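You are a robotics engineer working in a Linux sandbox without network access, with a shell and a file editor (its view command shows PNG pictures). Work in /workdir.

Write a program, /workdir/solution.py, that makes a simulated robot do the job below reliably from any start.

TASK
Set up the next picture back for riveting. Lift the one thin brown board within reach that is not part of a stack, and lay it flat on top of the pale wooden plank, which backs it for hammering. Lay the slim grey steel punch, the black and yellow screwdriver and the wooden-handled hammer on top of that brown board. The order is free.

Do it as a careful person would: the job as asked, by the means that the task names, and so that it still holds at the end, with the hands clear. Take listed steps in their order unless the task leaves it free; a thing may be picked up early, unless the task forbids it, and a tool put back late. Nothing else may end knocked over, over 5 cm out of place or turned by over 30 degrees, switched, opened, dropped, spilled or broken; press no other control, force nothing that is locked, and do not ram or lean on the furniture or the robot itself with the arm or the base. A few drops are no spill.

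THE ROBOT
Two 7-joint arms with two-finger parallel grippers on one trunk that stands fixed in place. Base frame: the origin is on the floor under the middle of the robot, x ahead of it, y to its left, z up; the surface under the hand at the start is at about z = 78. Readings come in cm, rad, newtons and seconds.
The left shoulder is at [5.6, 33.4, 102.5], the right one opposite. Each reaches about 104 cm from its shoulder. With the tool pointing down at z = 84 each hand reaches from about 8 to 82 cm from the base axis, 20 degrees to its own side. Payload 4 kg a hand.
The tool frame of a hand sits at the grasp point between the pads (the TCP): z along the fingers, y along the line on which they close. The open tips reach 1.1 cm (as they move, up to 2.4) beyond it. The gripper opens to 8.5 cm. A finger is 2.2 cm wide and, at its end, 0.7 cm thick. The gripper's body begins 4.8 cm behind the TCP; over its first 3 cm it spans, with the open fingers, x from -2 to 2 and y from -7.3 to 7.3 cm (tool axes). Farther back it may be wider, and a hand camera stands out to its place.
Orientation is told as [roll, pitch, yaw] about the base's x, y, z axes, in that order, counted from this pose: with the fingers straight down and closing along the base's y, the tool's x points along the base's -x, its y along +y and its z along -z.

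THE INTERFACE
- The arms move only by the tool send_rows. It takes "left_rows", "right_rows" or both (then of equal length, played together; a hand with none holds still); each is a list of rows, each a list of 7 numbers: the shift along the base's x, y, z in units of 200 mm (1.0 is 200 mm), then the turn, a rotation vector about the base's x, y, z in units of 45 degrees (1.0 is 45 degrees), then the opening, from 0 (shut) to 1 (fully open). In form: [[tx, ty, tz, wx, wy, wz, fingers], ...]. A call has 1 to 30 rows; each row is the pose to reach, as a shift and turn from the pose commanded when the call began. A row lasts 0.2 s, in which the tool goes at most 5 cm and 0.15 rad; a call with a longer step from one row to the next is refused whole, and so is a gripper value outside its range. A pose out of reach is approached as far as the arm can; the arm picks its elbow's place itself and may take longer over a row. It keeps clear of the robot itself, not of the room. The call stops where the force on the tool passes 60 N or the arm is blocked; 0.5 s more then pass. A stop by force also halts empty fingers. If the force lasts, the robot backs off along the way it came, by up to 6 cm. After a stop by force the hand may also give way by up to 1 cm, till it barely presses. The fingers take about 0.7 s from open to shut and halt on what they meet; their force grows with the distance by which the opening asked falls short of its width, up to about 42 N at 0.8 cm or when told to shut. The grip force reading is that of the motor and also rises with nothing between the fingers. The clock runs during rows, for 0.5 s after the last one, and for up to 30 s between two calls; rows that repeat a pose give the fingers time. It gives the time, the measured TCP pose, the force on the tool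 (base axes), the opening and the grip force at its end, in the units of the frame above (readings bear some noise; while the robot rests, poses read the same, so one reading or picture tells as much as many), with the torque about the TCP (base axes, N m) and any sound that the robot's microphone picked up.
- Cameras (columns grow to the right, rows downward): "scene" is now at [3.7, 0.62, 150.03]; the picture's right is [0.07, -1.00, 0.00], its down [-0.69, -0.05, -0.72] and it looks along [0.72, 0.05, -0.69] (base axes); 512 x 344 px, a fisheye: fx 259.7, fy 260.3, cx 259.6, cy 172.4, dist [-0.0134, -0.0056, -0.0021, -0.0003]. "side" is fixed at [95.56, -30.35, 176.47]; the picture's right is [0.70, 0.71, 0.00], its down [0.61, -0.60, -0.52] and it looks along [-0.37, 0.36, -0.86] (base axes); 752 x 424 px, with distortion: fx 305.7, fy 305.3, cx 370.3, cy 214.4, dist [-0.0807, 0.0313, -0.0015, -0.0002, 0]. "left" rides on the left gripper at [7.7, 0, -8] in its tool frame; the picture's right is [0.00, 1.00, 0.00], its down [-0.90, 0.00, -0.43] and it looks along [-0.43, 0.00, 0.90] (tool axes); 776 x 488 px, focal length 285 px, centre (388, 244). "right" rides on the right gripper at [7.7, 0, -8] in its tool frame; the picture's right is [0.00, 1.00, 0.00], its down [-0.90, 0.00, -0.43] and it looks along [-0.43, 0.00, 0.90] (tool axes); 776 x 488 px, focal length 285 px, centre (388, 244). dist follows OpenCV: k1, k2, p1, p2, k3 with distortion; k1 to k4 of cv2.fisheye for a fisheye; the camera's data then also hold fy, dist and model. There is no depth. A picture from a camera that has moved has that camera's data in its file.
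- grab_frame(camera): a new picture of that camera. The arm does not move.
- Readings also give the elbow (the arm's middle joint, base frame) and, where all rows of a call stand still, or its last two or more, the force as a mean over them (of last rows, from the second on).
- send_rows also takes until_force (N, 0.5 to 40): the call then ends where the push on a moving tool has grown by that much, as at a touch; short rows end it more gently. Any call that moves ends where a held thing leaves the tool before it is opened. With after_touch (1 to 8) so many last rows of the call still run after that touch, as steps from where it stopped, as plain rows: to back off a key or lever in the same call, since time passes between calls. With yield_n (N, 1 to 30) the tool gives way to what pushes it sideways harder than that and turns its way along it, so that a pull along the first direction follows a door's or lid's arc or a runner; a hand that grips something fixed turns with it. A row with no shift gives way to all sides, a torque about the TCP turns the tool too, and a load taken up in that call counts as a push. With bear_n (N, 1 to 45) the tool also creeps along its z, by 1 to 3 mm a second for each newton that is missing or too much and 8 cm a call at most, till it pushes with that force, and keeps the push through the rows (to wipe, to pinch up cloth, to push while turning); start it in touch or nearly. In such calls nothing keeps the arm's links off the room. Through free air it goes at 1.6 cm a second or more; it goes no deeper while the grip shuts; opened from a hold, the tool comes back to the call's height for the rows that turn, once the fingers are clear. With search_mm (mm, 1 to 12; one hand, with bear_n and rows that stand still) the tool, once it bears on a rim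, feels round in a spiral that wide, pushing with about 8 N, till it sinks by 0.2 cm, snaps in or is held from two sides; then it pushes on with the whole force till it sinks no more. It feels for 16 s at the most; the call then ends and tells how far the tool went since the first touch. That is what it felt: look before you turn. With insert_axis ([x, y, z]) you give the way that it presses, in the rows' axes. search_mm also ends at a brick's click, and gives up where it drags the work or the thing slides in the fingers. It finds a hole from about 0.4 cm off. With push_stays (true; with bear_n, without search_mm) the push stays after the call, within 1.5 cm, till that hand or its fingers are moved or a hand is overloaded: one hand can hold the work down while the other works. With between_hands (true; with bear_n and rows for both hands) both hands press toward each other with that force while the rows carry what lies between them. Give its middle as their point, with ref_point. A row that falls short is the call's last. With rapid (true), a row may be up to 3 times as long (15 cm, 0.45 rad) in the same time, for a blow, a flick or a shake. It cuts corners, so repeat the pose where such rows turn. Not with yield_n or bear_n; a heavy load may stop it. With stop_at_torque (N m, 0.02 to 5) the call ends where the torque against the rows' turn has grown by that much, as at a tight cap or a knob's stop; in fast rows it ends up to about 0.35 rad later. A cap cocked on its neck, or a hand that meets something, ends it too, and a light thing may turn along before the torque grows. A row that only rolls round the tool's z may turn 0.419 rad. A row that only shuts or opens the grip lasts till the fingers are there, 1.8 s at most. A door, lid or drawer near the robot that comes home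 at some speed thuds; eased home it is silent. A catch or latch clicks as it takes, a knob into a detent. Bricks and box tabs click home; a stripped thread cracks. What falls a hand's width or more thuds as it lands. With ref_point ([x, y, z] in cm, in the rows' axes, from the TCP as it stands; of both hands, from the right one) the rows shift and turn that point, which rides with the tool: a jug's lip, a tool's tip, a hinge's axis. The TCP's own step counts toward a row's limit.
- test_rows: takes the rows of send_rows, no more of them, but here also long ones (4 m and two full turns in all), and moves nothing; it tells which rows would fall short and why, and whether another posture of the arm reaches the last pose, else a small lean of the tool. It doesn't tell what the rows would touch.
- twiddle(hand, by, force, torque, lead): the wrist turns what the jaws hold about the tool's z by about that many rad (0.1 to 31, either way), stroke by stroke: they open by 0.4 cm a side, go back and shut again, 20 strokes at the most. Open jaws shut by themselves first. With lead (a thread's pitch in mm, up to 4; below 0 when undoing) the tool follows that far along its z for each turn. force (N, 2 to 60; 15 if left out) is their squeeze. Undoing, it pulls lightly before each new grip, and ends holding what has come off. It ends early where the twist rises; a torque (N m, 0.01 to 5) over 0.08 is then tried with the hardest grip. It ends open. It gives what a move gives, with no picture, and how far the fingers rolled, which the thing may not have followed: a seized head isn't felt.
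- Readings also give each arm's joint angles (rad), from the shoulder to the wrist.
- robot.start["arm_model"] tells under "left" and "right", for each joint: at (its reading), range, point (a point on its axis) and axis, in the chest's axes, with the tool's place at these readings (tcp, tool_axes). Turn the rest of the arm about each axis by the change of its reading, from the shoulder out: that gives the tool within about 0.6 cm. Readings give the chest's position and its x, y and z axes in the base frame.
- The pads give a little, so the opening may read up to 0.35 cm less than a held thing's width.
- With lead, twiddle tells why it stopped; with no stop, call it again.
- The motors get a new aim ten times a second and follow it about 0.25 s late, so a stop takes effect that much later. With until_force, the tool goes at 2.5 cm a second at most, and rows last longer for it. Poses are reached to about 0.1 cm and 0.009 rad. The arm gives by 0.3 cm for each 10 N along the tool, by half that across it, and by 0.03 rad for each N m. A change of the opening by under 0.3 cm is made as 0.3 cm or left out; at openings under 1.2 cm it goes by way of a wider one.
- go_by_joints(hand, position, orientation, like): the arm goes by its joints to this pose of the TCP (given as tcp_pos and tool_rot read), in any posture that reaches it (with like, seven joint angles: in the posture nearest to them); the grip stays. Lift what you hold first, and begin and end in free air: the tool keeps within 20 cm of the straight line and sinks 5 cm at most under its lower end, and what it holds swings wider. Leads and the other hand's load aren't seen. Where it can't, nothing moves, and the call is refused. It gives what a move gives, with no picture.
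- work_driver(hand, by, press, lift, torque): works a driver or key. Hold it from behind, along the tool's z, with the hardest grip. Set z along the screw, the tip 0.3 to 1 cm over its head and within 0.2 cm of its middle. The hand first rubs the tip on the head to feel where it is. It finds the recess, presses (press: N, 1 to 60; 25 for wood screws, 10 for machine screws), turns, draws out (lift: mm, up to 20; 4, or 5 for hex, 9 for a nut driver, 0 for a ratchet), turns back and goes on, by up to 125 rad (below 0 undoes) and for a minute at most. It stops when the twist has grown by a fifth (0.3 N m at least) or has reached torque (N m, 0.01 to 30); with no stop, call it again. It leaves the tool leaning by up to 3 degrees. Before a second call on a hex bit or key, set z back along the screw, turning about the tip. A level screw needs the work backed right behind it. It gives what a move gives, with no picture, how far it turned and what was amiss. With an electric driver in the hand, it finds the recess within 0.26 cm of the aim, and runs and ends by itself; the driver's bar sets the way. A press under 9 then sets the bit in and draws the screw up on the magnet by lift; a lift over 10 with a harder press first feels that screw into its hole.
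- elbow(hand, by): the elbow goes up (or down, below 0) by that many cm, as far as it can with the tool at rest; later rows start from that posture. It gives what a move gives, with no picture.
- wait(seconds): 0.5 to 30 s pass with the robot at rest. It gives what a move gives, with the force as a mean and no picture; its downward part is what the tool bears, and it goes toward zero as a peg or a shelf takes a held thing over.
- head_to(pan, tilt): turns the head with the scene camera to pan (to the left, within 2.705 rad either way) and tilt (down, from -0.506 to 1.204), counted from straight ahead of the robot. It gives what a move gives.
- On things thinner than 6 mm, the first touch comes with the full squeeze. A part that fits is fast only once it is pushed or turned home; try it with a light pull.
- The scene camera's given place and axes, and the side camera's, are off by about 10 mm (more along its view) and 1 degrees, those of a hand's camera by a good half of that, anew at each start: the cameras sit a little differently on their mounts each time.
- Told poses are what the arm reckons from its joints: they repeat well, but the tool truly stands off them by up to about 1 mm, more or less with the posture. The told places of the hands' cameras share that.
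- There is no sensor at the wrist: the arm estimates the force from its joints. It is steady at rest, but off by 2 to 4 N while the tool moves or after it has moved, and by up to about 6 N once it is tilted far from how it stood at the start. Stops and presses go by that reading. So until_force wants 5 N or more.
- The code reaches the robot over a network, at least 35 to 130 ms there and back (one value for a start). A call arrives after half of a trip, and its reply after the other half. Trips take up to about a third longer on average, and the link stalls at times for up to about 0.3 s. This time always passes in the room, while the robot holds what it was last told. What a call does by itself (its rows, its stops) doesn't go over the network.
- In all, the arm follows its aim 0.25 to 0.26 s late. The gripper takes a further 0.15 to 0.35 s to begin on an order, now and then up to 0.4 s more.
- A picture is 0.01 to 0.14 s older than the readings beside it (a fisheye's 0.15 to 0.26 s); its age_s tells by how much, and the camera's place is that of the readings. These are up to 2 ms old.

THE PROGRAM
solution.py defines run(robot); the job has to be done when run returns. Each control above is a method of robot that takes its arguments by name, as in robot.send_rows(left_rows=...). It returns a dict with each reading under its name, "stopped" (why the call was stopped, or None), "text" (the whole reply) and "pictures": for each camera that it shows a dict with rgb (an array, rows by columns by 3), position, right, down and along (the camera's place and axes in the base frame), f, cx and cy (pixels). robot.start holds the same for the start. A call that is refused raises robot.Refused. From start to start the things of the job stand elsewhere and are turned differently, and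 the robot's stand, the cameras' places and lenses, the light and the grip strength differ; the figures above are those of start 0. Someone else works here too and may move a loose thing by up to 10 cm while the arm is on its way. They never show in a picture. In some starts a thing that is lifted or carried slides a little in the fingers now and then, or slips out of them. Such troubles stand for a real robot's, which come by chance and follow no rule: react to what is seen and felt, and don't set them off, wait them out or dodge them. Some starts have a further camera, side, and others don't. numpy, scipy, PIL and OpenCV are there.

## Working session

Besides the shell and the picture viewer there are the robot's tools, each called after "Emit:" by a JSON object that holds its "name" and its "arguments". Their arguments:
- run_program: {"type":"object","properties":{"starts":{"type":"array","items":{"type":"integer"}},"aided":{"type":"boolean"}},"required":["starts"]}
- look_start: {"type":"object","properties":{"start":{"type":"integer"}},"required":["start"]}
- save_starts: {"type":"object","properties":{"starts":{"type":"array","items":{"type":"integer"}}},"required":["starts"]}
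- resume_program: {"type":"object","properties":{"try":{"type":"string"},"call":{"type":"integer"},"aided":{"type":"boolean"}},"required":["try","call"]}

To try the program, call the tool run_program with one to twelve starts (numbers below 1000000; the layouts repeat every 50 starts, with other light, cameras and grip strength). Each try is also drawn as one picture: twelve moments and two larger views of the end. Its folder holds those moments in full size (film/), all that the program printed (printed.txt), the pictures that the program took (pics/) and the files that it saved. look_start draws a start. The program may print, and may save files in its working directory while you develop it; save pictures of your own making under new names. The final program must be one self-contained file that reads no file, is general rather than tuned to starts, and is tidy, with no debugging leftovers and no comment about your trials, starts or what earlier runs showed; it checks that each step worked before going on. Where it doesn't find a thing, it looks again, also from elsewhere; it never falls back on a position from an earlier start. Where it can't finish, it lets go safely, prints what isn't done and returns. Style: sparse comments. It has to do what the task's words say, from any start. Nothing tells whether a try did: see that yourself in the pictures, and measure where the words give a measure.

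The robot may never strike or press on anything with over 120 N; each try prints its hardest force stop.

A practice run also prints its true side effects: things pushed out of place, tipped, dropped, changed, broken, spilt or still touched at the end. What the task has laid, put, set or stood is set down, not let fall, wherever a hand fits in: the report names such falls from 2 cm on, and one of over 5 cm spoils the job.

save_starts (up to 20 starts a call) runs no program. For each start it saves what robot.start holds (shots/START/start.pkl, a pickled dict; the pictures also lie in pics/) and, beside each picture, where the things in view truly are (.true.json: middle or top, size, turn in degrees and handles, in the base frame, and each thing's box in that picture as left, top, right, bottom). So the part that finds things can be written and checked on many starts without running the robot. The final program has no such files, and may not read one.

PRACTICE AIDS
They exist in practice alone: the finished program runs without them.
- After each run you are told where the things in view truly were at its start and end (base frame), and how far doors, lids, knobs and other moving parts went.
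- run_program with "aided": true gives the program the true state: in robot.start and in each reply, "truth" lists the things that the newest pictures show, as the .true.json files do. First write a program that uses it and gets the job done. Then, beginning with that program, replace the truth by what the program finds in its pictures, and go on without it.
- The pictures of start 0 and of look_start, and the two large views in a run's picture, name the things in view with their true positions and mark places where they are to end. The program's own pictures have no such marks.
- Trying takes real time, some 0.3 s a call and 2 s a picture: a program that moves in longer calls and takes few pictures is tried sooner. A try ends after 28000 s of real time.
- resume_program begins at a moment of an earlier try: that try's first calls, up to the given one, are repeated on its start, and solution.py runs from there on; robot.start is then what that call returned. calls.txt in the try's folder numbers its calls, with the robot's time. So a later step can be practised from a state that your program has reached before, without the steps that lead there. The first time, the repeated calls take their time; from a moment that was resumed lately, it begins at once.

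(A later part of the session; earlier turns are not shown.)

Emit:
{"name": "run_program", "arguments": {"starts": [100,101,102,103,104,105,106,107,108,109,110,111]}}

```text
start 100: the program ran to its end; ended at 1061 s after 739 calls; force stops 0; side effects: none; picture: runs/033_start100/film.png
truly, at the start (base frame, cm): work board middle [72.0, 23.0, 87.4], turned -90.0 degrees; scrap plank middle [45.1, 11.8, 78.6], turned -9.0 degrees; nail punch middle [36.6, -4.6, 78.5], turned -24.0 degrees; screwdriver middle [96.5, -6.9, 78.9], turned 71.0 degrees; hammer middle [57.2, -15.7, 79.2], turned 109.0 degrees; hand cleaner tub middle [72.0, 23.0, 82.5], turned -90.0 degrees; picture hanger middle [71.3, 0.7, 78.1], turned -150.0 degrees; picture hanger ring middle [72.1, -0.7, 78.1], turned to -2.9 degrees (shut 0.0, open 100.0)
truly, at the end (base frame, cm): work board middle [44.9, 11.9, 79.3], turned -52.0 degrees; scrap plank middle [45.1, 11.8, 78.6], turned -9.0 degrees; nail punch middle [46.4, 12.6, 80.0], turned 128.0 degrees; screwdriver middle [43.2, 23.6, 80.4], turned 128.0 degrees; hammer middle [41.5, 8.3, 80.7], turned -52.0 degrees; picture hanger middle [71.3, 0.7, 78.1], turned -150.0 degrees; lid middle [72.0, 23.0, 86.8], turned -90.0 degrees; picture hanger ring middle [72.1, -0.7, 78.1], turned to -2.9 degrees (shut 0.0, open 100.0); hand cleaner tub middle [72.0, 23.0, 82.5], turned -90.0 degrees; paint brush middle [39.0, 80.0, 78.8], turned -82.0 degrees
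truly, parts that move: picture hanger ring turns from 0 (shut) to 100 (open) degrees: -2.9 at the start, -2.9 to 29.5 on the way, -2.9 at the end; picture hanger ring turns from 0 (shut) to 100 (open) degrees: 29.5 at the start, 29.5 to 29.5 on the way, 29.5 at the end; picture hanger ring turns from 0 (shut) to 100 (open) degrees: -2.9 at the start, -2.9 to -2.9 on the way, -2.9 at the end; picture hanger ring turns from 0 (shut) to 100 (open) degrees: 26.7 at the start, 26.7 to 26.7 on the way, 26.7 at the end; picture hanger ring turns from 0 (shut) to 100 (open) degrees: 5.9 at the start, 5.9 to 5.9 on the way, 5.9 at the end; picture hanger ring turns from 0 (shut) to 100 (open) degrees: -6.9 at the start, -6.9 to -6.9 on the way, -6.9 at the end; picture hanger ring turns from 0 (shut) to 100 (open) degrees: 26.6 at the start, 26.6 to 26.6 on the way, 26.6 at the end; picture hanger ring turns from 0 (shut) to 100 (open) degrees: 18.8 at the start, 18.8 to 18.8 on the way, 18.8 at the end
Trying again: the hammer did not come along.
Trying again: the hammer did not come along.
Trying again: found no way to move the screwdriver.
Trying again: found no way to move the screwdriver.
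Trying again: found no way to move the screwdriver.
Trying again: found no way to move the screwdriver.
Trying again: the screwdriver is not plain to see where it seemed to be.
Trying again: the screwdriver is not plain to see where it seemed to be.
Trying again: the screwdriver is not plain to see where it seemed to be.
Trying again: the screwdriver is not plain to see where it seemed to be.
Leaving the screwdriver for now.
Trying again: the hammer did not come along.
Trying again: the move was cut short.
Trying again: the screwdriver is not plain to see where it seemed to be.
Trying again: found no way to move the screwdriver.
Trying again: found no way to move the screwdriver.
Trying again: found no way to move the screwdriver.
Trying again: found no way to move the screwdriver.
Trying again: the screwdriver is not plain to see where it seemed to be.
Trying again: the screwdriver is not plain to see where it seemed to be.
Trying again: the screwdriver is not plain to see where it seemed to be.
Leaving the screwdriver for now.
Trying again: found no way to move the screwdriver.
Trying again: found no way to move the screwdriver.
Trying again: found no way to move the screwdriver.
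The board and the three tools are in place.

start 101: the program ran to its end; ended at 305 s after 192 calls; force stops 0; side effects: none; picture: runs/033_start101/film.png
truly, at the start (base frame, cm): work board middle [72.0, 18.0, 87.4], turned -90.0 degrees; scrap plank middle [40.8, 15.4, 78.6], turned 63.0 degrees; nail punch middle [50.3, -44.7, 78.5], turned 12.0 degrees; screwdriver middle [100.9, -11.2, 78.9], turned 27.0 degrees; hammer middle [74.3, -17.6, 79.2], turned 36.0 degrees; paint brush middle [39.0, 75.0, 78.8], turned -82.0 degrees; glue bottle middle [39.0, 91.0, 86.7], turned -80.0 degrees; rubber stamp middle [60.0, 80.0, 81.9], turned -90.0 degrees; ink pad middle [64.0, 54.0, 78.8], turned -90.0 degrees
truly, at the end (base frame, cm): work board middle [40.3, 15.6, 79.3], turned -77.0 degrees; scrap plank middle [40.8, 15.4, 78.6], turned 63.0 degrees; nail punch middle [41.9, 15.9, 80.0], turned 103.0 degrees; screwdriver middle [46.0, 18.7, 80.3], turned 104.0 degrees; hammer middle [35.4, 14.5, 80.7], turned 103.0 degrees; paint brush middle [39.0, 75.0, 78.8], turned -82.0 degrees; hand cleaner tub middle [72.0, 18.0, 82.5], turned -90.0 degrees; glue bottle middle [39.0, 91.0, 86.7], turned -80.0 degrees
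truly, parts that move: picture hanger ring turns from 0 (shut) to 100 (open) degrees: -2.9 at the start, -2.9 to -2.9 on the way, -2.9 at the end; picture hanger ring turns from 0 (shut) to 100 (open) degrees: 26.7 at the start, 26.7 to 26.7 on the way, 26.7 at the end; picture hanger ring turns from 0 (shut) to 100 (open) degrees: 29.5 at the start, 29.5 to 29.5 on the way, 29.5 at the end; picture hanger ring turns from 0 (shut) to 100 (open) degrees: 5.9 at the start, 5.9 to 5.9 on the way, 5.9 at the end; picture hanger ring turns from 0 (shut) to 100 (open) degrees: -6.9 at the start, -6.9 to -6.9 on the way, -6.9 at the end; picture hanger ring turns from 0 (shut) to 100 (open) degrees: -2.9 at the start, -2.9 to -2.9 on the way, -2.9 at the end; picture hanger ring turns from 0 (shut) to 100 (open) degrees: 10.4 at the start, 10.4 to 10.4 on the way, 10.4 at the end; picture hanger ring turns from 0 (shut) to 100 (open) degrees: 26.6 at the start, 26.6 to 26.6 on the way, 26.6 at the end
Trying again: the hammer is no longer between the fingers.
The board and the three tools are in place.

start 102: the program ran to its end; ended at 307 s after 195 calls; force stops 0; side effects: none; picture: runs/033_start102/film.png
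truly, at the start (base frame, cm): work board middle [77.0, 23.0, 87.4], turned -90.0 degrees; scrap plank middle [48.7, 28.6, 78.6], turned -108.0 degrees; nail punch middle [60.1, -37.0, 78.5], turned 137.0 degrees; screwdriver middle [97.1, -11.7, 78.9], turned 96.0 degrees; hammer middle [74.4, -13.5, 79.2], turned -129.0 degrees; paint brush middle [44.0, 80.0, 78.8], turned -82.0 degrees
truly, at the end (base frame, cm): work board middle [48.3, 29.1, 79.3], turned -100.0 degrees; scrap plank middle [48.7, 28.6, 78.6], turned -108.0 degrees; nail punch middle [49.3, 24.4, 80.0], turned -101.0 degrees; screwdriver middle [54.5, 27.4, 80.3], turned 78.0 degrees; hammer middle [43.6, 29.5, 80.7], turned -101.0 degrees; lid middle [77.0, 23.0, 86.8], turned -90.0 degrees; hand cleaner tub middle [77.0, 23.0, 82.5], turned -90.0 degrees; paint brush middle [44.0, 80.0, 78.8], turned -82.0 degrees
truly, parts that move: picture hanger ring turns from 0 (shut) to 100 (open) degrees: -2.9 at the start, -2.9 to 5.9 on the way, -2.9 at the end; picture hanger ring turns from 0 (shut) to 100 (open) degrees: -2.9 at the start, -2.9 to -2.9 on the way, -2.9 at the end; picture hanger ring turns from 0 (shut) to 100 (open) degrees: 26.7 at the start, 26.7 to 26.7 on the way, 26.7 at the end; picture hanger ring turns from 0 (shut) to 100 (open) degrees: 29.5 at the start, 29.5 to 29.5 on the way, 29.5 at the end; picture hanger ring turns from 0 (shut) to 100 (open) degrees: 5.9 at the start, 5.9 to 5.9 on the way, 5.9 at the end; picture hanger ring turns from 0 (shut) to 100 (open) degrees: 18.8 at the start, 18.8 to 18.8 on the way, 18.8 at the end; picture hanger ring turns from 0 (shut) to 100 (open) degrees: 26.6 at the start, 26.6 to 26.6 on the way, 26.6 at the end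; picture hanger ring turns from 0 (shut) to 100 (open) degrees: -6.9 at the start, -6.9 to -6.9 on the way, -6.9 at the end
Trying again: the hammer is no longer between the fingers.
The board and the three tools are in place.

start 103: the program ran to its end; ended at 280 s after 181 calls; force stops 0; side effects: none; picture: runs/033_start103/film.png
truly, at the start (base frame, cm): work board middle [77.0, 23.0, 87.4], turned -90.0 degrees; scrap plank middle [51.7, 32.3, 78.6], turned 87.0 degrees; nail punch middle [42.5, -9.3, 78.5], turned 131.0 degrees; screwdriver middle [91.0, 0.2, 78.9], turned 67.0 degrees; hammer middle [66.9, -8.8, 79.2], turned 76.0 degrees; hand cleaner tub middle [77.0, 23.0, 82.5], turned -90.0 degrees
truly, at the end (base frame, cm): work board middle [51.4, 28.3, 79.3], turned -94.0 degrees; scrap plank middle [51.7, 32.3, 78.6], turned 87.0 degrees; nail punch middle [53.2, 30.2, 80.0], turned 85.0 degrees; screwdriver middle [57.3, 31.8, 80.4], turned 89.0 degrees; hammer middle [46.6, 32.8, 80.7], turned 86.0 degrees; lid middle [77.0, 23.0, 86.8], turned -90.0 degrees; hand cleaner tub middle [77.0, 23.0, 82.5], turned -90.0 degrees; paint brush middle [44.0, 80.0, 78.8], turned -82.0 degrees
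truly, parts that move: picture hanger ring turns from 0 (shut) to 100 (open) degrees: -2.9 at the start, -2.9 to 26.7 on the way, -2.9 at the end; picture hanger ring turns from 0 (shut) to 100 (open) degrees: -2.9 at the start, -2.9 to -2.9 on the way, -2.9 at the end; picture hanger ring turns from 0 (shut) to 100 (open) degrees: 26.7 at the start, 26.7 to 26.7 on the way, 26.7 at the end; picture hanger ring turns from 0 (shut) to 100 (open) degrees: 5.9 at the start, 5.9 to 5.9 on the way, 5.9 at the end; picture hanger ring turns from 0 (shut) to 100 (open) degrees: 29.5 at the start, 29.5 to 29.5 on the way, 29.5 at the end
The board and the three tools are in place.

start 104: the program ran to its end; ended at 340 s after 211 calls; force stops 0; side effects: none; picture: runs/033_start104/film.png
truly, at the start (base frame, cm): work board middle [72.0, 18.0, 87.4], turned -90.0 degrees; scrap plank middle [41.9, 14.5, 78.6], turned 97.0 degrees; nail punch middle [47.0, -51.4, 78.5], turned -151.0 degrees; screwdriver middle [99.4, -4.7, 78.9], turned 12.0 degrees; hammer middle [62.6, -21.5, 79.2], turned 157.0 degrees; hand cleaner tub middle [72.0, 18.0, 82.5], turned -90.0 degrees
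truly, at the end (base frame, cm): work board middle [41.8, 14.6, 79.3], turned -83.0 degrees; scrap plank middle [41.9, 14.5, 78.6], turned 97.0 degrees; nail punch middle [43.7, 14.9, 80.0], turned 96.0 degrees; screwdriver middle [47.8, 15.2, 80.3], turned 97.0 degrees; hammer middle [37.3, 13.4, 80.7], turned -83.0 degrees; paint brush middle [39.0, 75.0, 78.8], turned -82.0 degrees; hand cleaner tub middle [72.0, 18.0, 82.5], turned -90.0 degrees; glue bottle middle [39.0, 91.0, 86.7], turned -80.0 degrees
truly, parts that move: picture hanger ring turns from 0 (shut) to 100 (open) degrees: -2.9 at the start, -2.9 to 26.7 on the way, 5.9 at the end; picture hanger ring turns from 0 (shut) to 100 (open) degrees: -2.9 at the start, -2.9 to -2.9 on the way, -2.9 at the end; picture hanger ring turns from 0 (shut) to 100 (open) degrees: 26.7 at the start, 26.7 to 26.7 on the way, 26.7 at the end; picture hanger ring turns from 0 (shut) to 100 (open) degrees: 29.5 at the start, 29.5 to 29.5 on the way, 29.5 at the end; picture hanger ring turns from 0 (shut) to 100 (open) degrees: -6.9 at the start, -6.9 to -6.9 on the way, -6.9 at the end; picture hanger ring turns from 0 (shut) to 100 (open) degrees: 5.9 at the start, 5.9 to 5.9 on the way, 5.9 at the end
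Trying again: the screwdriver left the fingers.
The board and the three tools are in place.

start 105: the program ran to its end; ended at 311 s after 182 calls; force stops 0; side effects: none; picture: runs/033_start105/film.png
truly, at the start (base frame, cm): work board middle [67.0, 18.0, 87.4], turned -90.0 degrees; scrap plank middle [38.7, 16.6, 78.6], turned 73.0 degrees; nail punch middle [33.4, -43.9, 78.5], turned 63.0 degrees; screwdriver middle [88.0, -12.1, 78.9], turned 153.0 degrees; hammer middle [55.2, -37.8, 79.2], turned -157.0 degrees; hand cleaner tub middle [67.0, 18.0, 82.5], turned -90.0 degrees; picture hanger middle [66.3, -4.3, 78.1], turned -150.0 degrees
truly, at the end (base frame, cm): work board middle [38.6, 16.8, 79.3], turned -82.0 degrees; scrap plank middle [38.7, 16.6, 78.6], turned 73.0 degrees; nail punch middle [40.5, 17.0, 80.0], turned 97.0 degrees; screwdriver middle [44.4, 17.2, 80.3], turned -82.0 degrees; hammer middle [33.8, 15.8, 80.7], turned 98.0 degrees; paint brush middle [34.0, 75.0, 78.8], turned -82.0 degrees; hand cleaner tub middle [67.0, 18.0, 82.5], turned -90.0 degrees; glue bottle middle [34.0, 91.0, 86.7], turned -80.0 degrees
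truly, parts that move: picture hanger ring turns from 0 (shut) to 100 (open) degrees: -2.9 at the start, -2.9 to 29.5 on the way, 29.5 at the end; picture hanger ring turns from 0 (shut) to 100 (open) degrees: 26.7 at the start, 26.7 to 26.7 on the way, 26.7 at the end; picture hanger ring turns from 0 (shut) to 100 (open) degrees: -2.9 at the start, -2.9 to -2.9 on the way, -2.9 at the end; picture hanger ring turns from 0 (shut) to 100 (open) degrees: 29.5 at the start, 29.5 to 29.5 on the way, 29.5 at the end; picture hanger ring turns from 0 (shut) to 100 (open) degrees: 5.9 at the start, 5.9 to 5.9 on the way, 5.9 at the end; picture hanger ring turns from 0 (shut) to 100 (open) degrees: -6.9 at the start, -6.9 to -6.9 on the way, -6.9 at the end; picture hanger ring turns from 0 (shut) to 100 (open) degrees: 26.6 at the start, 26.6 to 26.6 on the way, 26.6 at the end
The board and the three tools are in place.

start 106: the program ran to its end; ended at 293 s after 179 calls; force stops 0; side effects: none; picture: runs/033_start106/film.png
truly, at the start (base frame, cm): work board middle [67.0, 23.0, 87.4], turned -90.0 degrees; scrap plank middle [37.9, 16.7, 78.6], turned -1.0 degrees; nail punch middle [60.2, -28.2, 78.5], turned 119.0 degrees; screwdriver middle [99.1, -4.6, 78.9], turned 53.0 degrees; hammer middle [56.6, -13.5, 79.2], turned 174.0 degrees; hand cleaner tub middle [67.0, 23.0, 82.5], turned -90.0 degrees; ink pad middle [59.0, 59.0, 78.8], turned -90.0 degrees
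truly, at the end (base frame, cm): work board middle [37.8, 16.7, 79.3], turned -88.0 degrees; scrap plank middle [37.9, 16.7, 78.6], turned -1.0 degrees; nail punch middle [39.6, 16.8, 80.0], turned 92.0 degrees; screwdriver middle [43.7, 17.0, 80.4], turned 93.0 degrees; hammer middle [33.1, 16.4, 80.7], turned -89.0 degrees; paint brush middle [34.0, 80.0, 78.8], turned -82.0 degrees
truly, parts that move: picture hanger ring turns from 0 (shut) to 100 (open) degrees: -2.9 at the start, -2.9 to 29.5 on the way, -2.9 at the end; picture hanger ring turns from 0 (shut) to 100 (open) degrees: 26.7 at the start, 26.7 to 26.7 on the way, 26.7 at the end; picture hanger ring turns from 0 (shut) to 100 (open) degrees: 29.5 at the start, 29.5 to 29.5 on the way, 29.5 at the end; picture hanger ring turns from 0 (shut) to 100 (open) degrees: 5.9 at the start, 5.9 to 5.9 on the way, 5.9 at the end; picture hanger ring turns from 0 (shut) to 100 (open) degrees: -2.9 at the start, -2.9 to -2.9 on the way, -2.9 at the end; picture hanger ring turns from 0 (shut) to 100 (open) degrees: 18.8 at the start, 18.8 to 18.8 on the way, 18.8 at the end; picture hanger ring turns from 0 (shut) to 100 (open) degrees: 26.6 at the start, 26.6 to 26.6 on the way, 26.6 at the end
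The board and the three tools are in place.

start 107: the program ran to its end; ended at 297 s after 178 calls; force stops 0; side effects: none; picture: runs/033_start107/film.png
truly, at the start (base frame, cm): work board middle [72.0, 23.0, 87.4], turned -90.0 degrees; scrap plank middle [41.7, 43.4, 78.6], turned 99.0 degrees; nail punch middle [42.3, -41.9, 78.5], turned -129.0 degrees; screwdriver middle [93.7, -11.2, 78.9], turned -66.0 degrees; hammer middle [53.5, -1.4, 79.2], turned 155.0 degrees; hand cleaner tub middle [72.0, 23.0, 82.5], turned -90.0 degrees; picture hanger middle [71.3, 0.7, 78.1], turned -150.0 degrees; ink pad middle [64.0, 59.0, 78.8], turned -90.0 degrees; mortar crumb middle [83.7, 30.9, 77.6], turned -90.0 degrees
truly, at the end (base frame, cm): work board middle [41.7, 43.0, 79.3], turned -81.0 degrees; scrap plank middle [41.7, 43.4, 78.6], turned 99.0 degrees; nail punch middle [44.9, 35.6, 80.0], turned 98.0 degrees; screwdriver middle [48.0, 44.0, 80.4], turned 96.0 degrees; hammer middle [37.6, 38.4, 80.7], turned 99.0 degrees; lid middle [72.0, 23.0, 86.8], turned -90.0 degrees; hand cleaner tub middle [72.0, 23.0, 82.5], turned -90.0 degrees; paint brush middle [39.0, 80.0, 78.8], turned -82.0 degrees; ink pad middle [64.0, 59.0, 78.8], turned -90.0 degrees
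truly, parts that move: picture hanger ring turns from 0 (shut) to 100 (open) degrees: -2.9 at the start, -2.9 to -2.9 on the way, -2.9 at the end; picture hanger ring turns from 0 (shut) to 100 (open) degrees: 26.7 at the start, 26.7 to 26.7 on the way, 26.7 at the end; picture hanger ring turns from 0 (shut) to 100 (open) degrees: -6.9 at the start, -6.9 to -6.9 on the way, -6.9 at the end; picture hanger ring turns from 0 (shut) to 100 (open) degrees: 5.9 at the start, 5.9 to 5.9 on the way, 5.9 at the end; picture hanger ring turns from 0 (shut) to 100 (open) degrees: 29.5 at the start, 29.5 to 29.5 on the way, 29.5 at the end; picture hanger ring turns from 0 (shut) to 100 (open) degrees: -2.9 at the start, -2.9 to -2.9 on the way, -2.9 at the end; picture hanger ring turns from 0 (shut) to 100 (open) degrees: 26.6 at the start, 26.6 to 26.6 on the way, 26.6 at the end
The board and the three tools are in place.

start 108: the program ran to its end; ended at 296 s after 181 calls; force stops 0; side effects: none; picture: runs/033_start108/film.png
truly, at the start (base frame, cm): work board middle [67.0, 23.0, 87.4], turned -90.0 degrees; scrap plank middle [40.2, 18.0, 78.6], turned 151.0 degrees; nail punch middle [31.1, -8.5, 78.5], turned -35.0 degrees; screwdriver middle [76.3, -10.9, 78.9], turned 138.0 degrees; hammer middle [52.0, -15.2, 79.2], turned 155.0 degrees; hand cleaner tub middle [67.0, 23.0, 82.5], turned -90.0 degrees; ink pad middle [59.0, 59.0, 78.8], turned -90.0 degrees; tile shard middle [74.1, 50.3, 77.5], turned -90.0 degrees; picture hanger middle [66.3, 0.7, 78.1], turned -150.0 degrees; mortar lump middle [74.7, 57.4, 78.3], turned -90.0 degrees; mortar lump middle [79.5, 50.9, 77.8], turned -90.0 degrees
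truly, at the end (base frame, cm): work board middle [41.2, 18.8, 79.3], turned -58.0 degrees; scrap plank middle [40.2, 18.0, 78.6], turned 151.0 degrees; nail punch middle [43.0, 19.5, 80.0], turned 121.0 degrees; screwdriver middle [49.6, 16.3, 80.3], turned -58.0 degrees; hammer middle [37.2, 16.0, 80.7], turned 121.0 degrees; picture hanger middle [66.3, 0.7, 78.1], turned -150.0 degrees; paint brush middle [34.0, 80.0, 78.8], turned -82.0 degrees; picture hanger ring middle [67.1, -0.7, 78.1], turned to -2.9 degrees (shut 0.0, open 100.0); glue bottle middle [34.0, 96.0, 86.7], turned -80.0 degrees
truly, parts that move: picture hanger ring turns from 0 (shut) to 100 (open) degrees: -2.9 at the start, -2.9 to -2.9 on the way, -2.9 at the end; picture hanger ring turns from 0 (shut) to 100 (open) degrees: 26.7 at the start, 26.7 to 26.7 on the way, 26.7 at the end; picture hanger ring turns from 0 (shut) to 100 (open) degrees: -6.9 at the start, -6.9 to -6.9 on the way, -6.9 at the end; picture hanger ring turns from 0 (shut) to 100 (open) degrees: 29.5 at the start, 29.5 to 29.5 on the way, 29.5 at the end; picture hanger ring turns from 0 (shut) to 100 (open) degrees: 5.9 at the start, 5.9 to 5.9 on the way, 5.9 at the end; picture hanger ring turns from 0 (shut) to 100 (open) degrees: -2.9 at the start, -2.9 to -2.9 on the way, -2.9 at the end; picture hanger ring turns from 0 (shut) to 100 (open) degrees: 26.6 at the start, 26.6 to 26.6 on the way, 26.6 at the end; picture hanger ring turns from 0 (shut) to 100 (open) degrees: 10.4 at the start, 10.4 to 10.4 on the way, 10.4 at the end
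The board and the three tools are in place.

start 109: the program ran to its end; ended at 334 s after 196 calls; force stops 0; side effects: none; picture: runs/033_start109/film.png
truly, at the start (base frame, cm): work board middle [77.0, 23.0, 87.4], turned -90.0 degrees; scrap plank middle [50.0, 16.2, 78.6], turned 167.0 degrees; nail punch middle [40.9, -36.1, 78.5], turned -111.0 degrees; screwdriver middle [105.8, -21.1, 78.9], turned 17.0 degrees; hammer middle [70.4, -13.9, 79.2], turned 136.0 degrees; hand cleaner tub middle [77.0, 23.0, 82.5], turned -90.0 degrees; ink pad middle [69.0, 59.0, 78.8], turned -90.0 degrees
truly, at the end (base frame, cm): work board middle [49.8, 16.3, 79.3], turned -100.0 degrees; scrap plank middle [50.0, 16.2, 78.6], turned 167.0 degrees; nail punch middle [51.6, 15.8, 80.0], turned 80.0 degrees; screwdriver middle [55.7, 14.9, 80.4], turned 80.0 degrees; hammer middle [45.2, 16.0, 80.7], turned -100.0 degrees; lid middle [77.0, 23.0, 86.8], turned -90.0 degrees; hand cleaner tub middle [77.0, 23.0, 82.5], turned -90.0 degrees; paint brush middle [44.0, 80.0, 78.8], turned -82.0 degrees
truly, parts that move: picture hanger ring turns from 0 (shut) to 100 (open) degrees: -2.9 at the start, -2.9 to -2.9 on the way, -2.9 at the end; picture hanger ring turns from 0 (shut) to 100 (open) degrees: -2.9 at the start, -2.9 to -2.9 on the way, -2.9 at the end; picture hanger ring turns from 0 (shut) to 100 (open) degrees: 26.7 at the start, 26.6 to 26.7 on the way, 26.6 at the end; picture hanger ring turns from 0 (shut) to 100 (open) degrees: 5.9 at the start, 5.9 to 5.9 on the way, 5.9 at the end; picture hanger ring turns from 0 (shut) to 100 (open) degrees: 29.5 at the start, 29.5 to 29.6 on the way, 29.6 at the end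; picture hanger ring turns from 0 (shut) to 100 (open) degrees: 10.4 at the start, 10.4 to 10.4 on the way, 10.4 at the end; picture hanger ring turns from 0 (shut) to 100 (open) degrees: 18.8 at the start, 18.8 to 18.8 on the way, 18.8 at the end; picture hanger ring turns from 0 (shut) to 100 (open) degrees: -6.9 at the start, -6.9 to -6.9 on the way, -6.9 at the end
Trying again: the hammer is no longer between the fingers.
The board and the three tools are in place.

start 110: the program ran to its end; ended at 321 s after 203 calls; force stops 0; side effects: none; picture: runs/033_start110/film.png
truly, at the start (base frame, cm): work board middle [67.0, 23.0, 87.4], turned -90.0 degrees; scrap plank middle [38.9, 8.0, 78.6], turned 110.0 degrees; nail punch middle [57.2, -33.2, 78.5], turned 77.0 degrees; screwdriver middle [90.5, -17.8, 78.9], turned 102.0 degrees; hammer middle [76.9, -2.0, 79.2], turned 72.0 degrees; picture hanger ring middle [67.1, -0.7, 78.1], turned to -2.9 degrees (shut 0.0, open 100.0); picture hanger middle [66.3, 0.7, 78.1], turned -150.0 degrees; hand cleaner tub middle [67.0, 23.0, 82.5], turned -90.0 degrees; picture hanger middle [85.0, -34.7, 79.3], turned 147.0 degrees
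truly, at the end (base frame, cm): work board middle [38.8, 8.4, 79.3], turned -70.0 degrees; scrap plank middle [38.9, 8.0, 78.6], turned 110.0 degrees; nail punch middle [40.6, 8.8, 80.0], turned 110.0 degrees; screwdriver middle [44.3, 10.1, 80.3], turned -73.0 degrees; hammer middle [34.4, 6.3, 80.7], turned 110.0 degrees; paint brush middle [34.0, 80.0, 78.8], turned -82.0 degrees; lid middle [66.8, 23.4, 86.8], turned -92.0 degrees; hand cleaner tub middle [66.8, 23.4, 82.5], turned -92.0 degrees
truly, parts that move: picture hanger ring turns from 0 (shut) to 100 (open) degrees: -2.9 at the start, -2.9 to -2.9 on the way, -2.9 at the end; picture hanger ring turns from 0 (shut) to 100 (open) degrees: 26.7 at the start, 26.6 to 26.7 on the way, 26.6 at the end; picture hanger ring turns from 0 (shut) to 100 (open) degrees: 29.5 at the start, 29.5 to 29.6 on the way, 29.6 at the end; picture hanger ring turns from 0 (shut) to 100 (open) degrees: 5.9 at the start, 5.9 to 5.9 on the way, 5.9 at the end; picture hanger ring turns from 0 (shut) to 100 (open) degrees: -2.9 at the start, -2.9 to -2.9 on the way, -2.9 at the end; picture hanger ring turns from 0 (shut) to 100 (open) degrees: 26.6 at the start, 26.6 to 26.6 on the way, 26.6 at the end; picture hanger ring turns from 0 (shut) to 100 (open) degrees: 18.8 at the start, 18.8 to 18.8 on the way, 18.8 at the end; picture hanger ring turns from 0 (shut) to 100 (open) degrees: -6.9 at the start, -6.9 to -6.6 on the way, -6.6 at the end
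Trying again: the move was cut short.
The board and the three tools are in place.

start 111: the program ran to its end; ended at 292 s after 181 calls; force stops 0; side effects: none; picture: runs/033_start111/film.png
truly, at the start (base frame, cm): work board middle [67.0, 23.0, 87.4], turned -90.0 degrees; scrap plank middle [40.0, 6.8, 78.6], turned 115.0 degrees; nail punch middle [32.9, -33.4, 78.5], turned -172.0 degrees; screwdriver middle [48.8, -28.8, 78.9], turned 144.0 degrees; hammer middle [87.8, -4.4, 79.2], turned 130.0 degrees; paint brush middle [34.0, 80.0, 78.8], turned -82.0 degrees; ink pad middle [59.0, 59.0, 78.8], turned -90.0 degrees
truly, at the end (base frame, cm): work board middle [40.0, 6.9, 79.3], turned -65.0 degrees; scrap plank middle [40.0, 6.8, 78.6], turned 115.0 degrees; nail punch middle [41.6, 7.7, 80.0], turned 115.0 degrees; screwdriver middle [45.4, 9.3, 80.4], turned 114.0 degrees; hammer middle [35.7, 4.9, 80.7], turned 112.0 degrees; paint brush middle [34.0, 80.0, 78.8], turned -82.0 degrees; lid middle [67.0, 23.0, 86.8], turned -90.0 degrees; hand cleaner tub middle [67.0, 23.0, 82.5], turned -90.0 degrees
truly, parts that move: picture hanger ring turns from 0 (shut) to 100 (open) degrees: -2.9 at the start, -2.9 to 26.7 on the way, -2.9 at the end; picture hanger ring turns from 0 (shut) to 100 (open) degrees: 26.7 at the start, 26.7 to 26.7 on the way, 26.7 at the end; picture hanger ring turns from 0 (shut) to 100 (open) degrees: -6.9 at the start, -6.9 to -6.9 on the way, -6.9 at the end; picture hanger ring turns from 0 (shut) to 100 (open) degrees: 29.5 at the start, 29.5 to 29.5 on the way, 29.5 at the end; picture hanger ring turns from 0 (shut) to 100 (open) degrees: 5.9 at the start, 5.9 to 5.9 on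 the way, 5.9 at the end; picture hanger ring turns from 0 (shut) to 100 (open) degrees: -2.9 at the start, -2.9 to -2.9 on the way, -2.9 at the end
The board and the three tools are in place.
```

View /workdir/runs/033_start100/film.png

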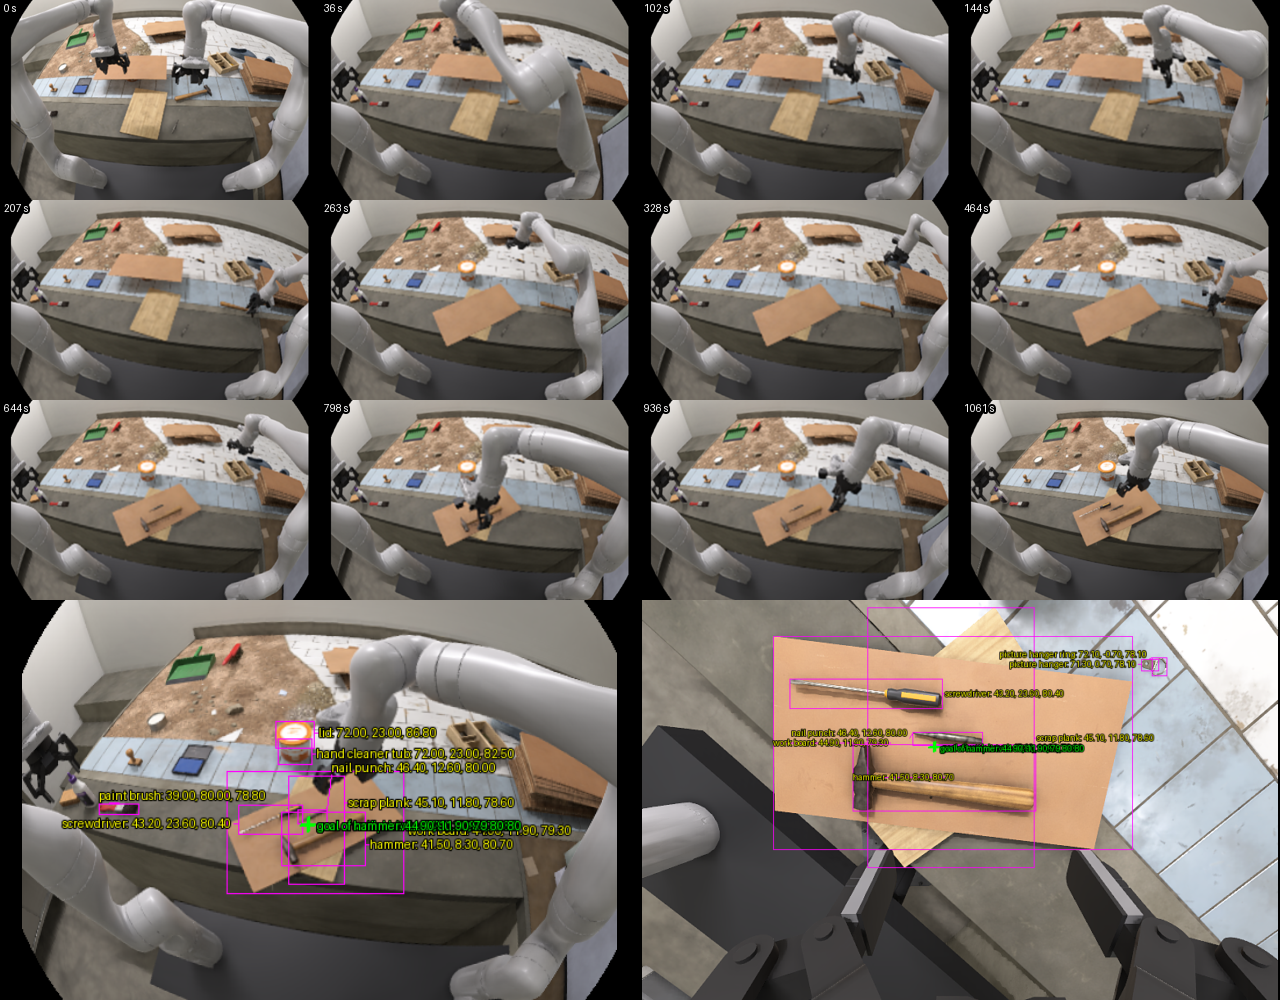

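```bash
cd /workdir/dev; cat maprun.py | head -50; cat stub.py | head -60; ls ../runs/033_start100/pics | grep png | tr '\n' ' '; cat ../runs/033_start100/pics/009_right.json | head -30
```

```text
from seetest import *
def draw(run,n):
    s=int(run.split('start')[1])%50; T=stub.things_of(S,truth(s)); V,P=runviews(S,run)
    im=np.full((100*5,150*5,3),255,np.uint8); px=lambda p:(int((95-p[1])*5),int((115-p[0])*5))
    for i,p in enumerate(P[:n]):
        t=S.unexplained(S.summits(S.raised_points(*p)),[T['plank'],T['board']])
        for q in t: cv2.circle(im,px(q),2,(0,0,255) if q[2]>81 else (255,120,0),-1)
        near=t[(T['plank'].inset(t)>-12)] if len(t) else t
        if len(near): print(run,i,len(near),near.min(0),near.max(0))
    for k in ('plank','board'):
        for q in T[k].at+S.outline(k)[0]@T[k].axes.T: cv2.circle(im,px(q),1,(0,140,0),-1)
    return im
cv2.imwrite('/tmp/crops.png',np.hstack([draw(r,10) for r in sys.argv[1:]]))
import numpy as np
def things_of(S,T):
    D=S.DEG; out={}
    for n,k in (('work board','board'),('scrap plank','plank'),('hammer','hammer'),('screwdriver','screwdriver'),('nail punch','punch')):
        if n in T:
            t=T[n]; c=np.array(t['centre'],float); c[2]=c[2]-t['size'][2]/2 if k=='board' else 78.0
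            yaw=t['yaw']*D
            if k=='board': yaw=np.pi/2+S.wrap(yaw-np.pi/2,np.pi)
            out[k]=S.Thing(k,c,yaw)
    return out
def box(c,l,w,h,yaw=0):
    g=np.array([(x,y,z) for x in np.arange(-l/2+.5,l/2) for y in np.arange(-w/2+.5,w/2) for z in np.arange(h-.5,0,-1)])
    R=np.array([[np.cos(yaw),-np.sin(yaw),0],[np.sin(yaw),np.cos(yaw),0],[0,0,1]])
    return np.column_stack([g@R.T+[c[0],c[1],78],np.full(len(g),.5)])
def clutter(b):
    o=b[:2]-[72,23]; tub=box(b,12,12,9.3); tub=tub[np.hypot(*(tub[:,:2]-b[:2]).T)<5.6]
    return [tub,box(o+[88,-42],19,19,6.5,0.75),box(o+[64,59],14.4,11,1.6),box(o+[77,-70],35,30,14),box(o+[39,80],3.5,18.5,1.7)]
000_left.png 000_right.png 000_scene.png 000_side.png 010_right.png 013_right.png 017_right.png 020_right.png 024_right.png 027_right.png 031_right.png 034_right.png 040_right.png 044_right.png 047_right.png 051_right.png 057_right.png 060_right.png 064_right.png 067_right.png 071_right.png 074_right.png 080_right.png 084_right.png 089_right.png 104_right.png 108_right.png 111_right.png 115_right.png 120_right.png 133_right.png 137_right.png 140_right.png 143_right.png 148_right.png 169_scene.png 172_scene.png 178_scene.png 180_right.png 193_right.png 196_right.png 200_right.png 203_right.png 207_right.png 210_right.png 215_right.png 218_right.png 222_right.png 225_right.png 230_right.png 233_right.png 237_right.png 240_right.png 245_right.png 248_right.png 252_right.png 255_right.png 258_right.png 262_right.png 267_right.png 270_right.png 273_right.png 276_right.png 283_right.png 286_right.png 291_right.png 294_right.png 298_right.png 301_right.png 304_right.png 307_right.png 314_right.png 317_right.png 322_right.png 333_right.png 336_right.png 340_right.png 343_right.png 347_right.png 361_right.png 364_right.png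 367_right.png 370_right.png 375_right.png 394_right.png 397_right.png 401_right.png 422_right.png 425_right.png 431_right.png 434_right.png 438_right.png 441_right.png 444_right.png 447_right.png 450_right.png 453_right.png 457_right.png 460_right.png 465_right.png 468_right.png 471_right.png 474_right.png 479_right.png 482_right.png 485_right.png 489_right.png 492_right.png 495_right.png 500_right.png 503_right.png 508_right.png 511_right.png 515_right.png 518_right.png 522_right.png 525_right.png 529_right.png 532_right.png 537_right.png 541_right.png 547_right.png 550_right.png 553_right.png 556_right.png 561_right.png 564_right.png 567_right.png 570_right.png 577_right.png 580_right.png 585_right.png 588_right.png 591_right.png 594_right.png 600_right.png 603_right.png 607_right.png 610_right.png 613_right.png 616_right.png 619_right.png 622_right.png 625_right.png 628_right.png 633_right.png 636_right.png 640_right.png 643_right.png 648_right.png 651_right.png 654_right.png 657_right.png 660_right.png 663_right.png 666_right.png 670_right.png 674_right.png 677_right.png 680_right.png 683_right.png 686_right.png 689_right.png 694_right.png 697_right.png 700_right.png 703_right.png 710_right.png 713_right.png 718_right.png 721_right.png 724_right.png 727_right.png 732_right.png 735_right.png 740_right.png 743_right.png 747_right.png 750_right.png 754_right.png 757_right.png 760_right.png 763_right.png 767_right.png 788_right.png 791_right.png cat: ../runs/033_start100/pics/009_right.json: No such file or directory
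```

```bash
cd /workdir/dev; cat seetest.py | head -60; cat ../runs/033_start100/pics/193_right.json; python - <<'E'
from PIL import Image
ims=[Image.open(f'/workdir/runs/033_start100/pics/{n}_right.png').convert('RGB') for n in ('074','193','200','767')]
W=Image.new('RGB',(1552,976))
for i,m in enumerate(ims): W.paste(m,((i%2)*776,(i//2)*488))
W.save('/workdir/dev/a.png')
E
```

```text
# survey and close-look scores, true against best false
from common import *
import sys,stub,re
S=build('p0_head','p1_arm','p2_cam','p3a_stereo','p3b_slab','p3c_tool','p4_plan','p5_move','p6_job'); D=S.DEG
names=[a for a in sys.argv[1:] if a in S.TOOLS] or list(S.TOOLS)
def job(run):
    s=int(run.split('start')[1])%50; T=stub.things_of(S,truth(s))
    if run.startswith('009'):
        V=views(S,s); P=list(zip(V[::2],V[1::2]))
    else: V,P=runviews(S,run)
    j=S.Job.__new__(S.Job); j.arm=types.SimpleNamespace(shoulder=np.array([5.6,-33.4,102.5])); j.failures=[]; j.undone=['board']; j.mount=np.zeros(6)
    j.things={k:T[k] for k in ('plank','board')}
    f=f'/tmp/tops_{run}.npy'
    if not os.path.exists(f): np.save(f,S.Mapper().tops(P[:9]))
    j.tops=S.unexplained(np.load(f),j.things.values()); b=T['board']
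    disc=S.Grid.around(b.at,6.5,1.0).points(b.at[2]-.5).reshape(-1,3); j.stand=disc[np.linalg.norm(disc-b.at,axis=1)<5.8]
    return j,T,P
def one(run):
    j,T,P=job(run); out=[]; R={}
    for n in names:
        F=j.sightings(n,P[:9]); th=T[n]
        tr=[f for f in F if f[1].apart(th)<3]; fa=[f for f in F if np.linalg.norm(f[1].at-th.at)>5]; rv=[f for f in F if f[1].apart(th)>8 and np.linalg.norm(f[1].at-th.at)<=5]
        a=tr[0][0] if tr else 0; b=fa[0][0] if fa else 0; c=rv[0][0] if rv else 0
        out.append('%s %.2f/%.2f r%.2f%s'%(n[0],a,b,c,(' @%s'%fa[0][1].at[:2].round().astype(int) if fa and b>a-0.1 else ''))); R[n]=(a,b,c)
        if F and F[0][0]>S.SURE: j.things[n]=F[0][1]
    return run[:3]+'/'+run[9:]+' '+' | '.join(out),R
if __name__=='__main__':
    from multiprocessing import Pool
    cv2.setNumThreads(1); A=[]
    with Pool(2) as p:
        for l,R in p.imap(one,[os.path.basename(r) for a in sys.argv[1:] if a[0].isdigit() for r in sorted(glob.glob(f'/workdir/runs/{a}*'))]):
            if 'q' not in sys.argv or '@' in l: print(l,flush=True)
            A.append(R)
    for n in names:
        a=np.array([r[n] for r in A]); print(n,'true',np.percentile(a[:,0],[0,10,50]),'false',np.percentile(a[:,1],[50,90,100]),'margin',np.percentile(a[:,0]-a[:,1:].max(1),[0,10,50]))
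{"position": [41.63, 13.15, 111.22], "right": [0.7064, -0.7078, 0.0021], "down": [-0.6962, -0.6943, 0.1826], "along": [-0.1278, -0.1304, -0.9832], "f": 285.0, "cx": 388.0, "cy": 244.0, "age_s": 0.043}
```

View /workdir/dev/a.png

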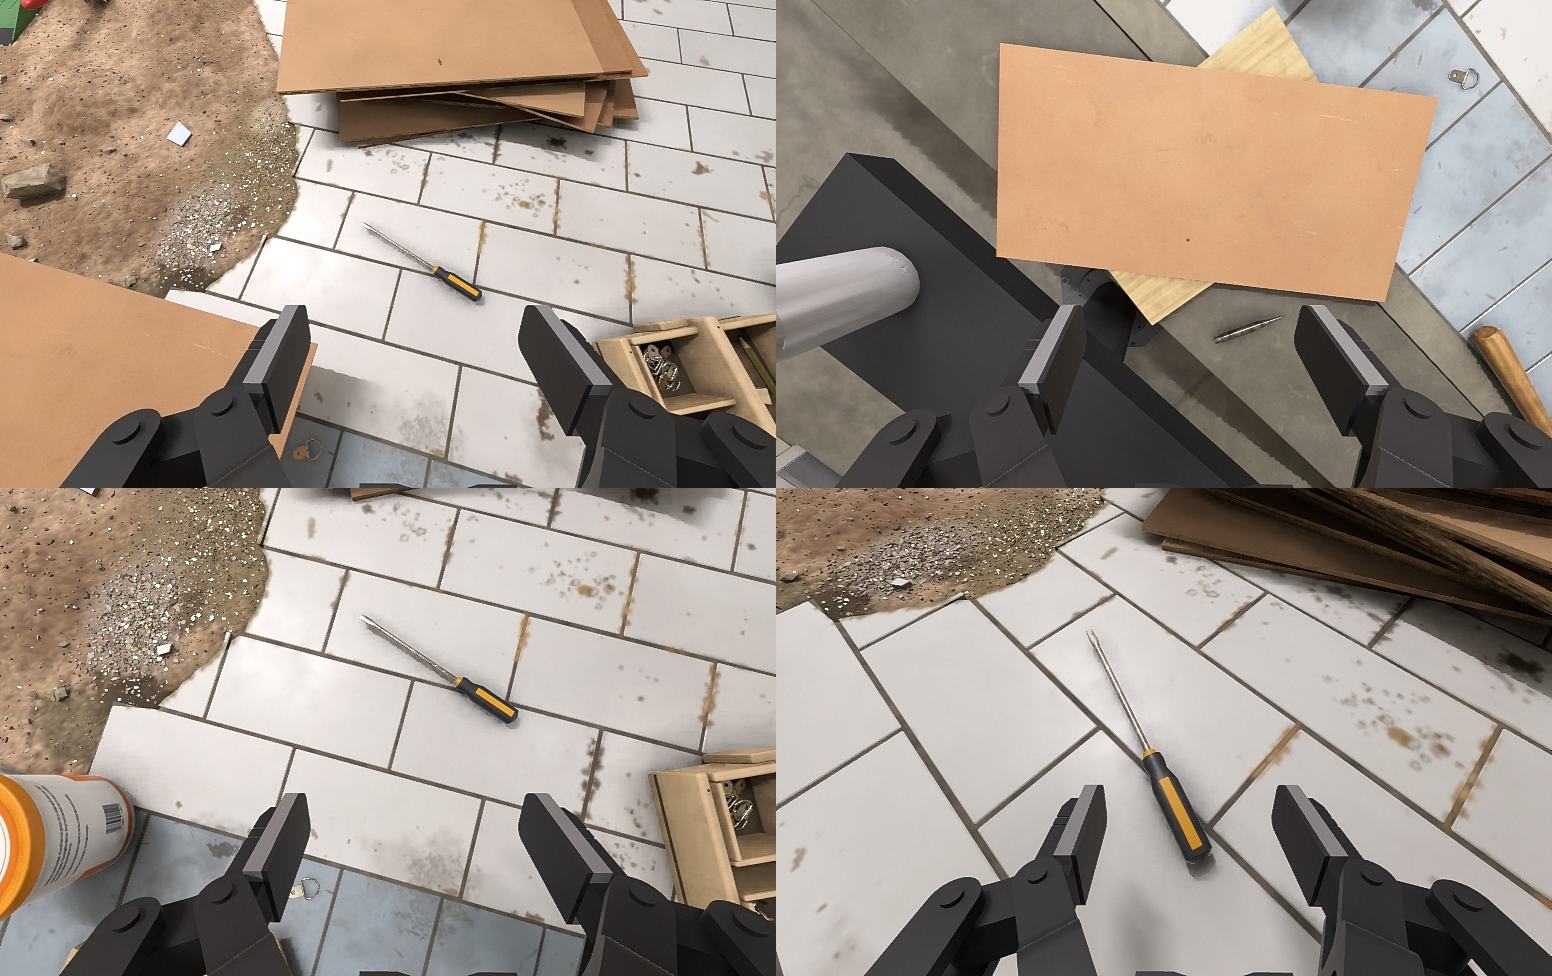

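```bash
cd /workdir/dev; cat common.py | sed -n 1,80p
```

```text
import pickle, json, glob, numpy as np
def load(s):
    return pickle.load(open(f'/workdir/shots/{s}/start.pkl','rb'))
def truth(s):
    T={}
    for f in sorted(glob.glob(f'/workdir/shots/{s}/pics/*.true.json')):
        cam=f.split('_')[-1].split('.')[0]
        for t in json.load(open(f))['things']:
            d=T.setdefault(t['name'],dict(t,boxes={}))
            if 'box' in t: d['boxes'][cam]=t['box']
    return T
import cv2, types, os
def pic(path):
    j=json.load(open(path[:-4]+'.json')); j['rgb']=cv2.imread(path)[...,::-1].copy(); return j
def fake_arm(S,j,gap=8.53):
    ax=np.column_stack([j['right'],j['down'],j['along']])
    a=np.radians(25.5); C=np.array([[0,1,0],[-np.cos(a),0,-np.sin(a)],[-np.sin(a),0,np.cos(a)]]).T
    R=ax@C.T; p=np.array(j['position'])-R@np.array([7.75,0,-8.0])
    return types.SimpleNamespace(at=(p,R),gap=gap)
def build(*parts):
    src=''.join(open(f'/workdir/dev/{p}.py').read() for p in parts)
    m=types.ModuleType('S'); m.LOG=lambda *a:None; import sys; sys.modules['S']=m
    open('/tmp/S_%d.py'%os.getpid(),'w').write(src)
    exec(compile(src,'/tmp/S_%d.py'%os.getpid(),'exec'),m.__dict__); return m
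def survey(S,run,n=7,mount=np.zeros(6)):
    fs=sorted(f for f in glob.glob(f'/workdir/runs/{run}/pics/*_right.png') if '/000_' not in f)[:n]
    return [S.View(j,mount,fake_arm(S,j)) for j in map(pic,fs)]
np.set_printoptions(precision=2,suppress=True,linewidth=170)
NEW=[12,13,14,18,19,20,24,25,28,32,35,39]
def views(S,s):
    C=pickle.load(open('/workdir/dev/cal.pkl','rb'))
    return survey(S,f'009_start{s}',18,C[s]) if s in NEW else survey(S,f'006_start{s}',7,C[s])
def runviews(S,run):
    import re
    m=re.search(r'mount \[(.*?)\]',open(f'/workdir/runs/{run}/log.txt').read()); mount=np.array(m.group(1).split(),float)/[1,1,1,57,57,57]
    fs=sorted((f for f in glob.glob(f'/workdir/runs/{run}/pics/*_right.png') if '/000_' not in f),key=lambda f:int(os.path.basename(f).split('_')[0]))
    V=[S.View(j,mount,fake_arm(S,j)) for j in map(pic,fs)]
    for v,f in zip(V,fs): v.name=os.path.basename(f)
    pairs=[(a,b) for a,b in zip(V,V[1:]) if abs(np.linalg.norm(a.eye-b.eye)-7)<0.3 and np.abs(a.axes-b.axes).max()<0.03]
    return V,pairs
```

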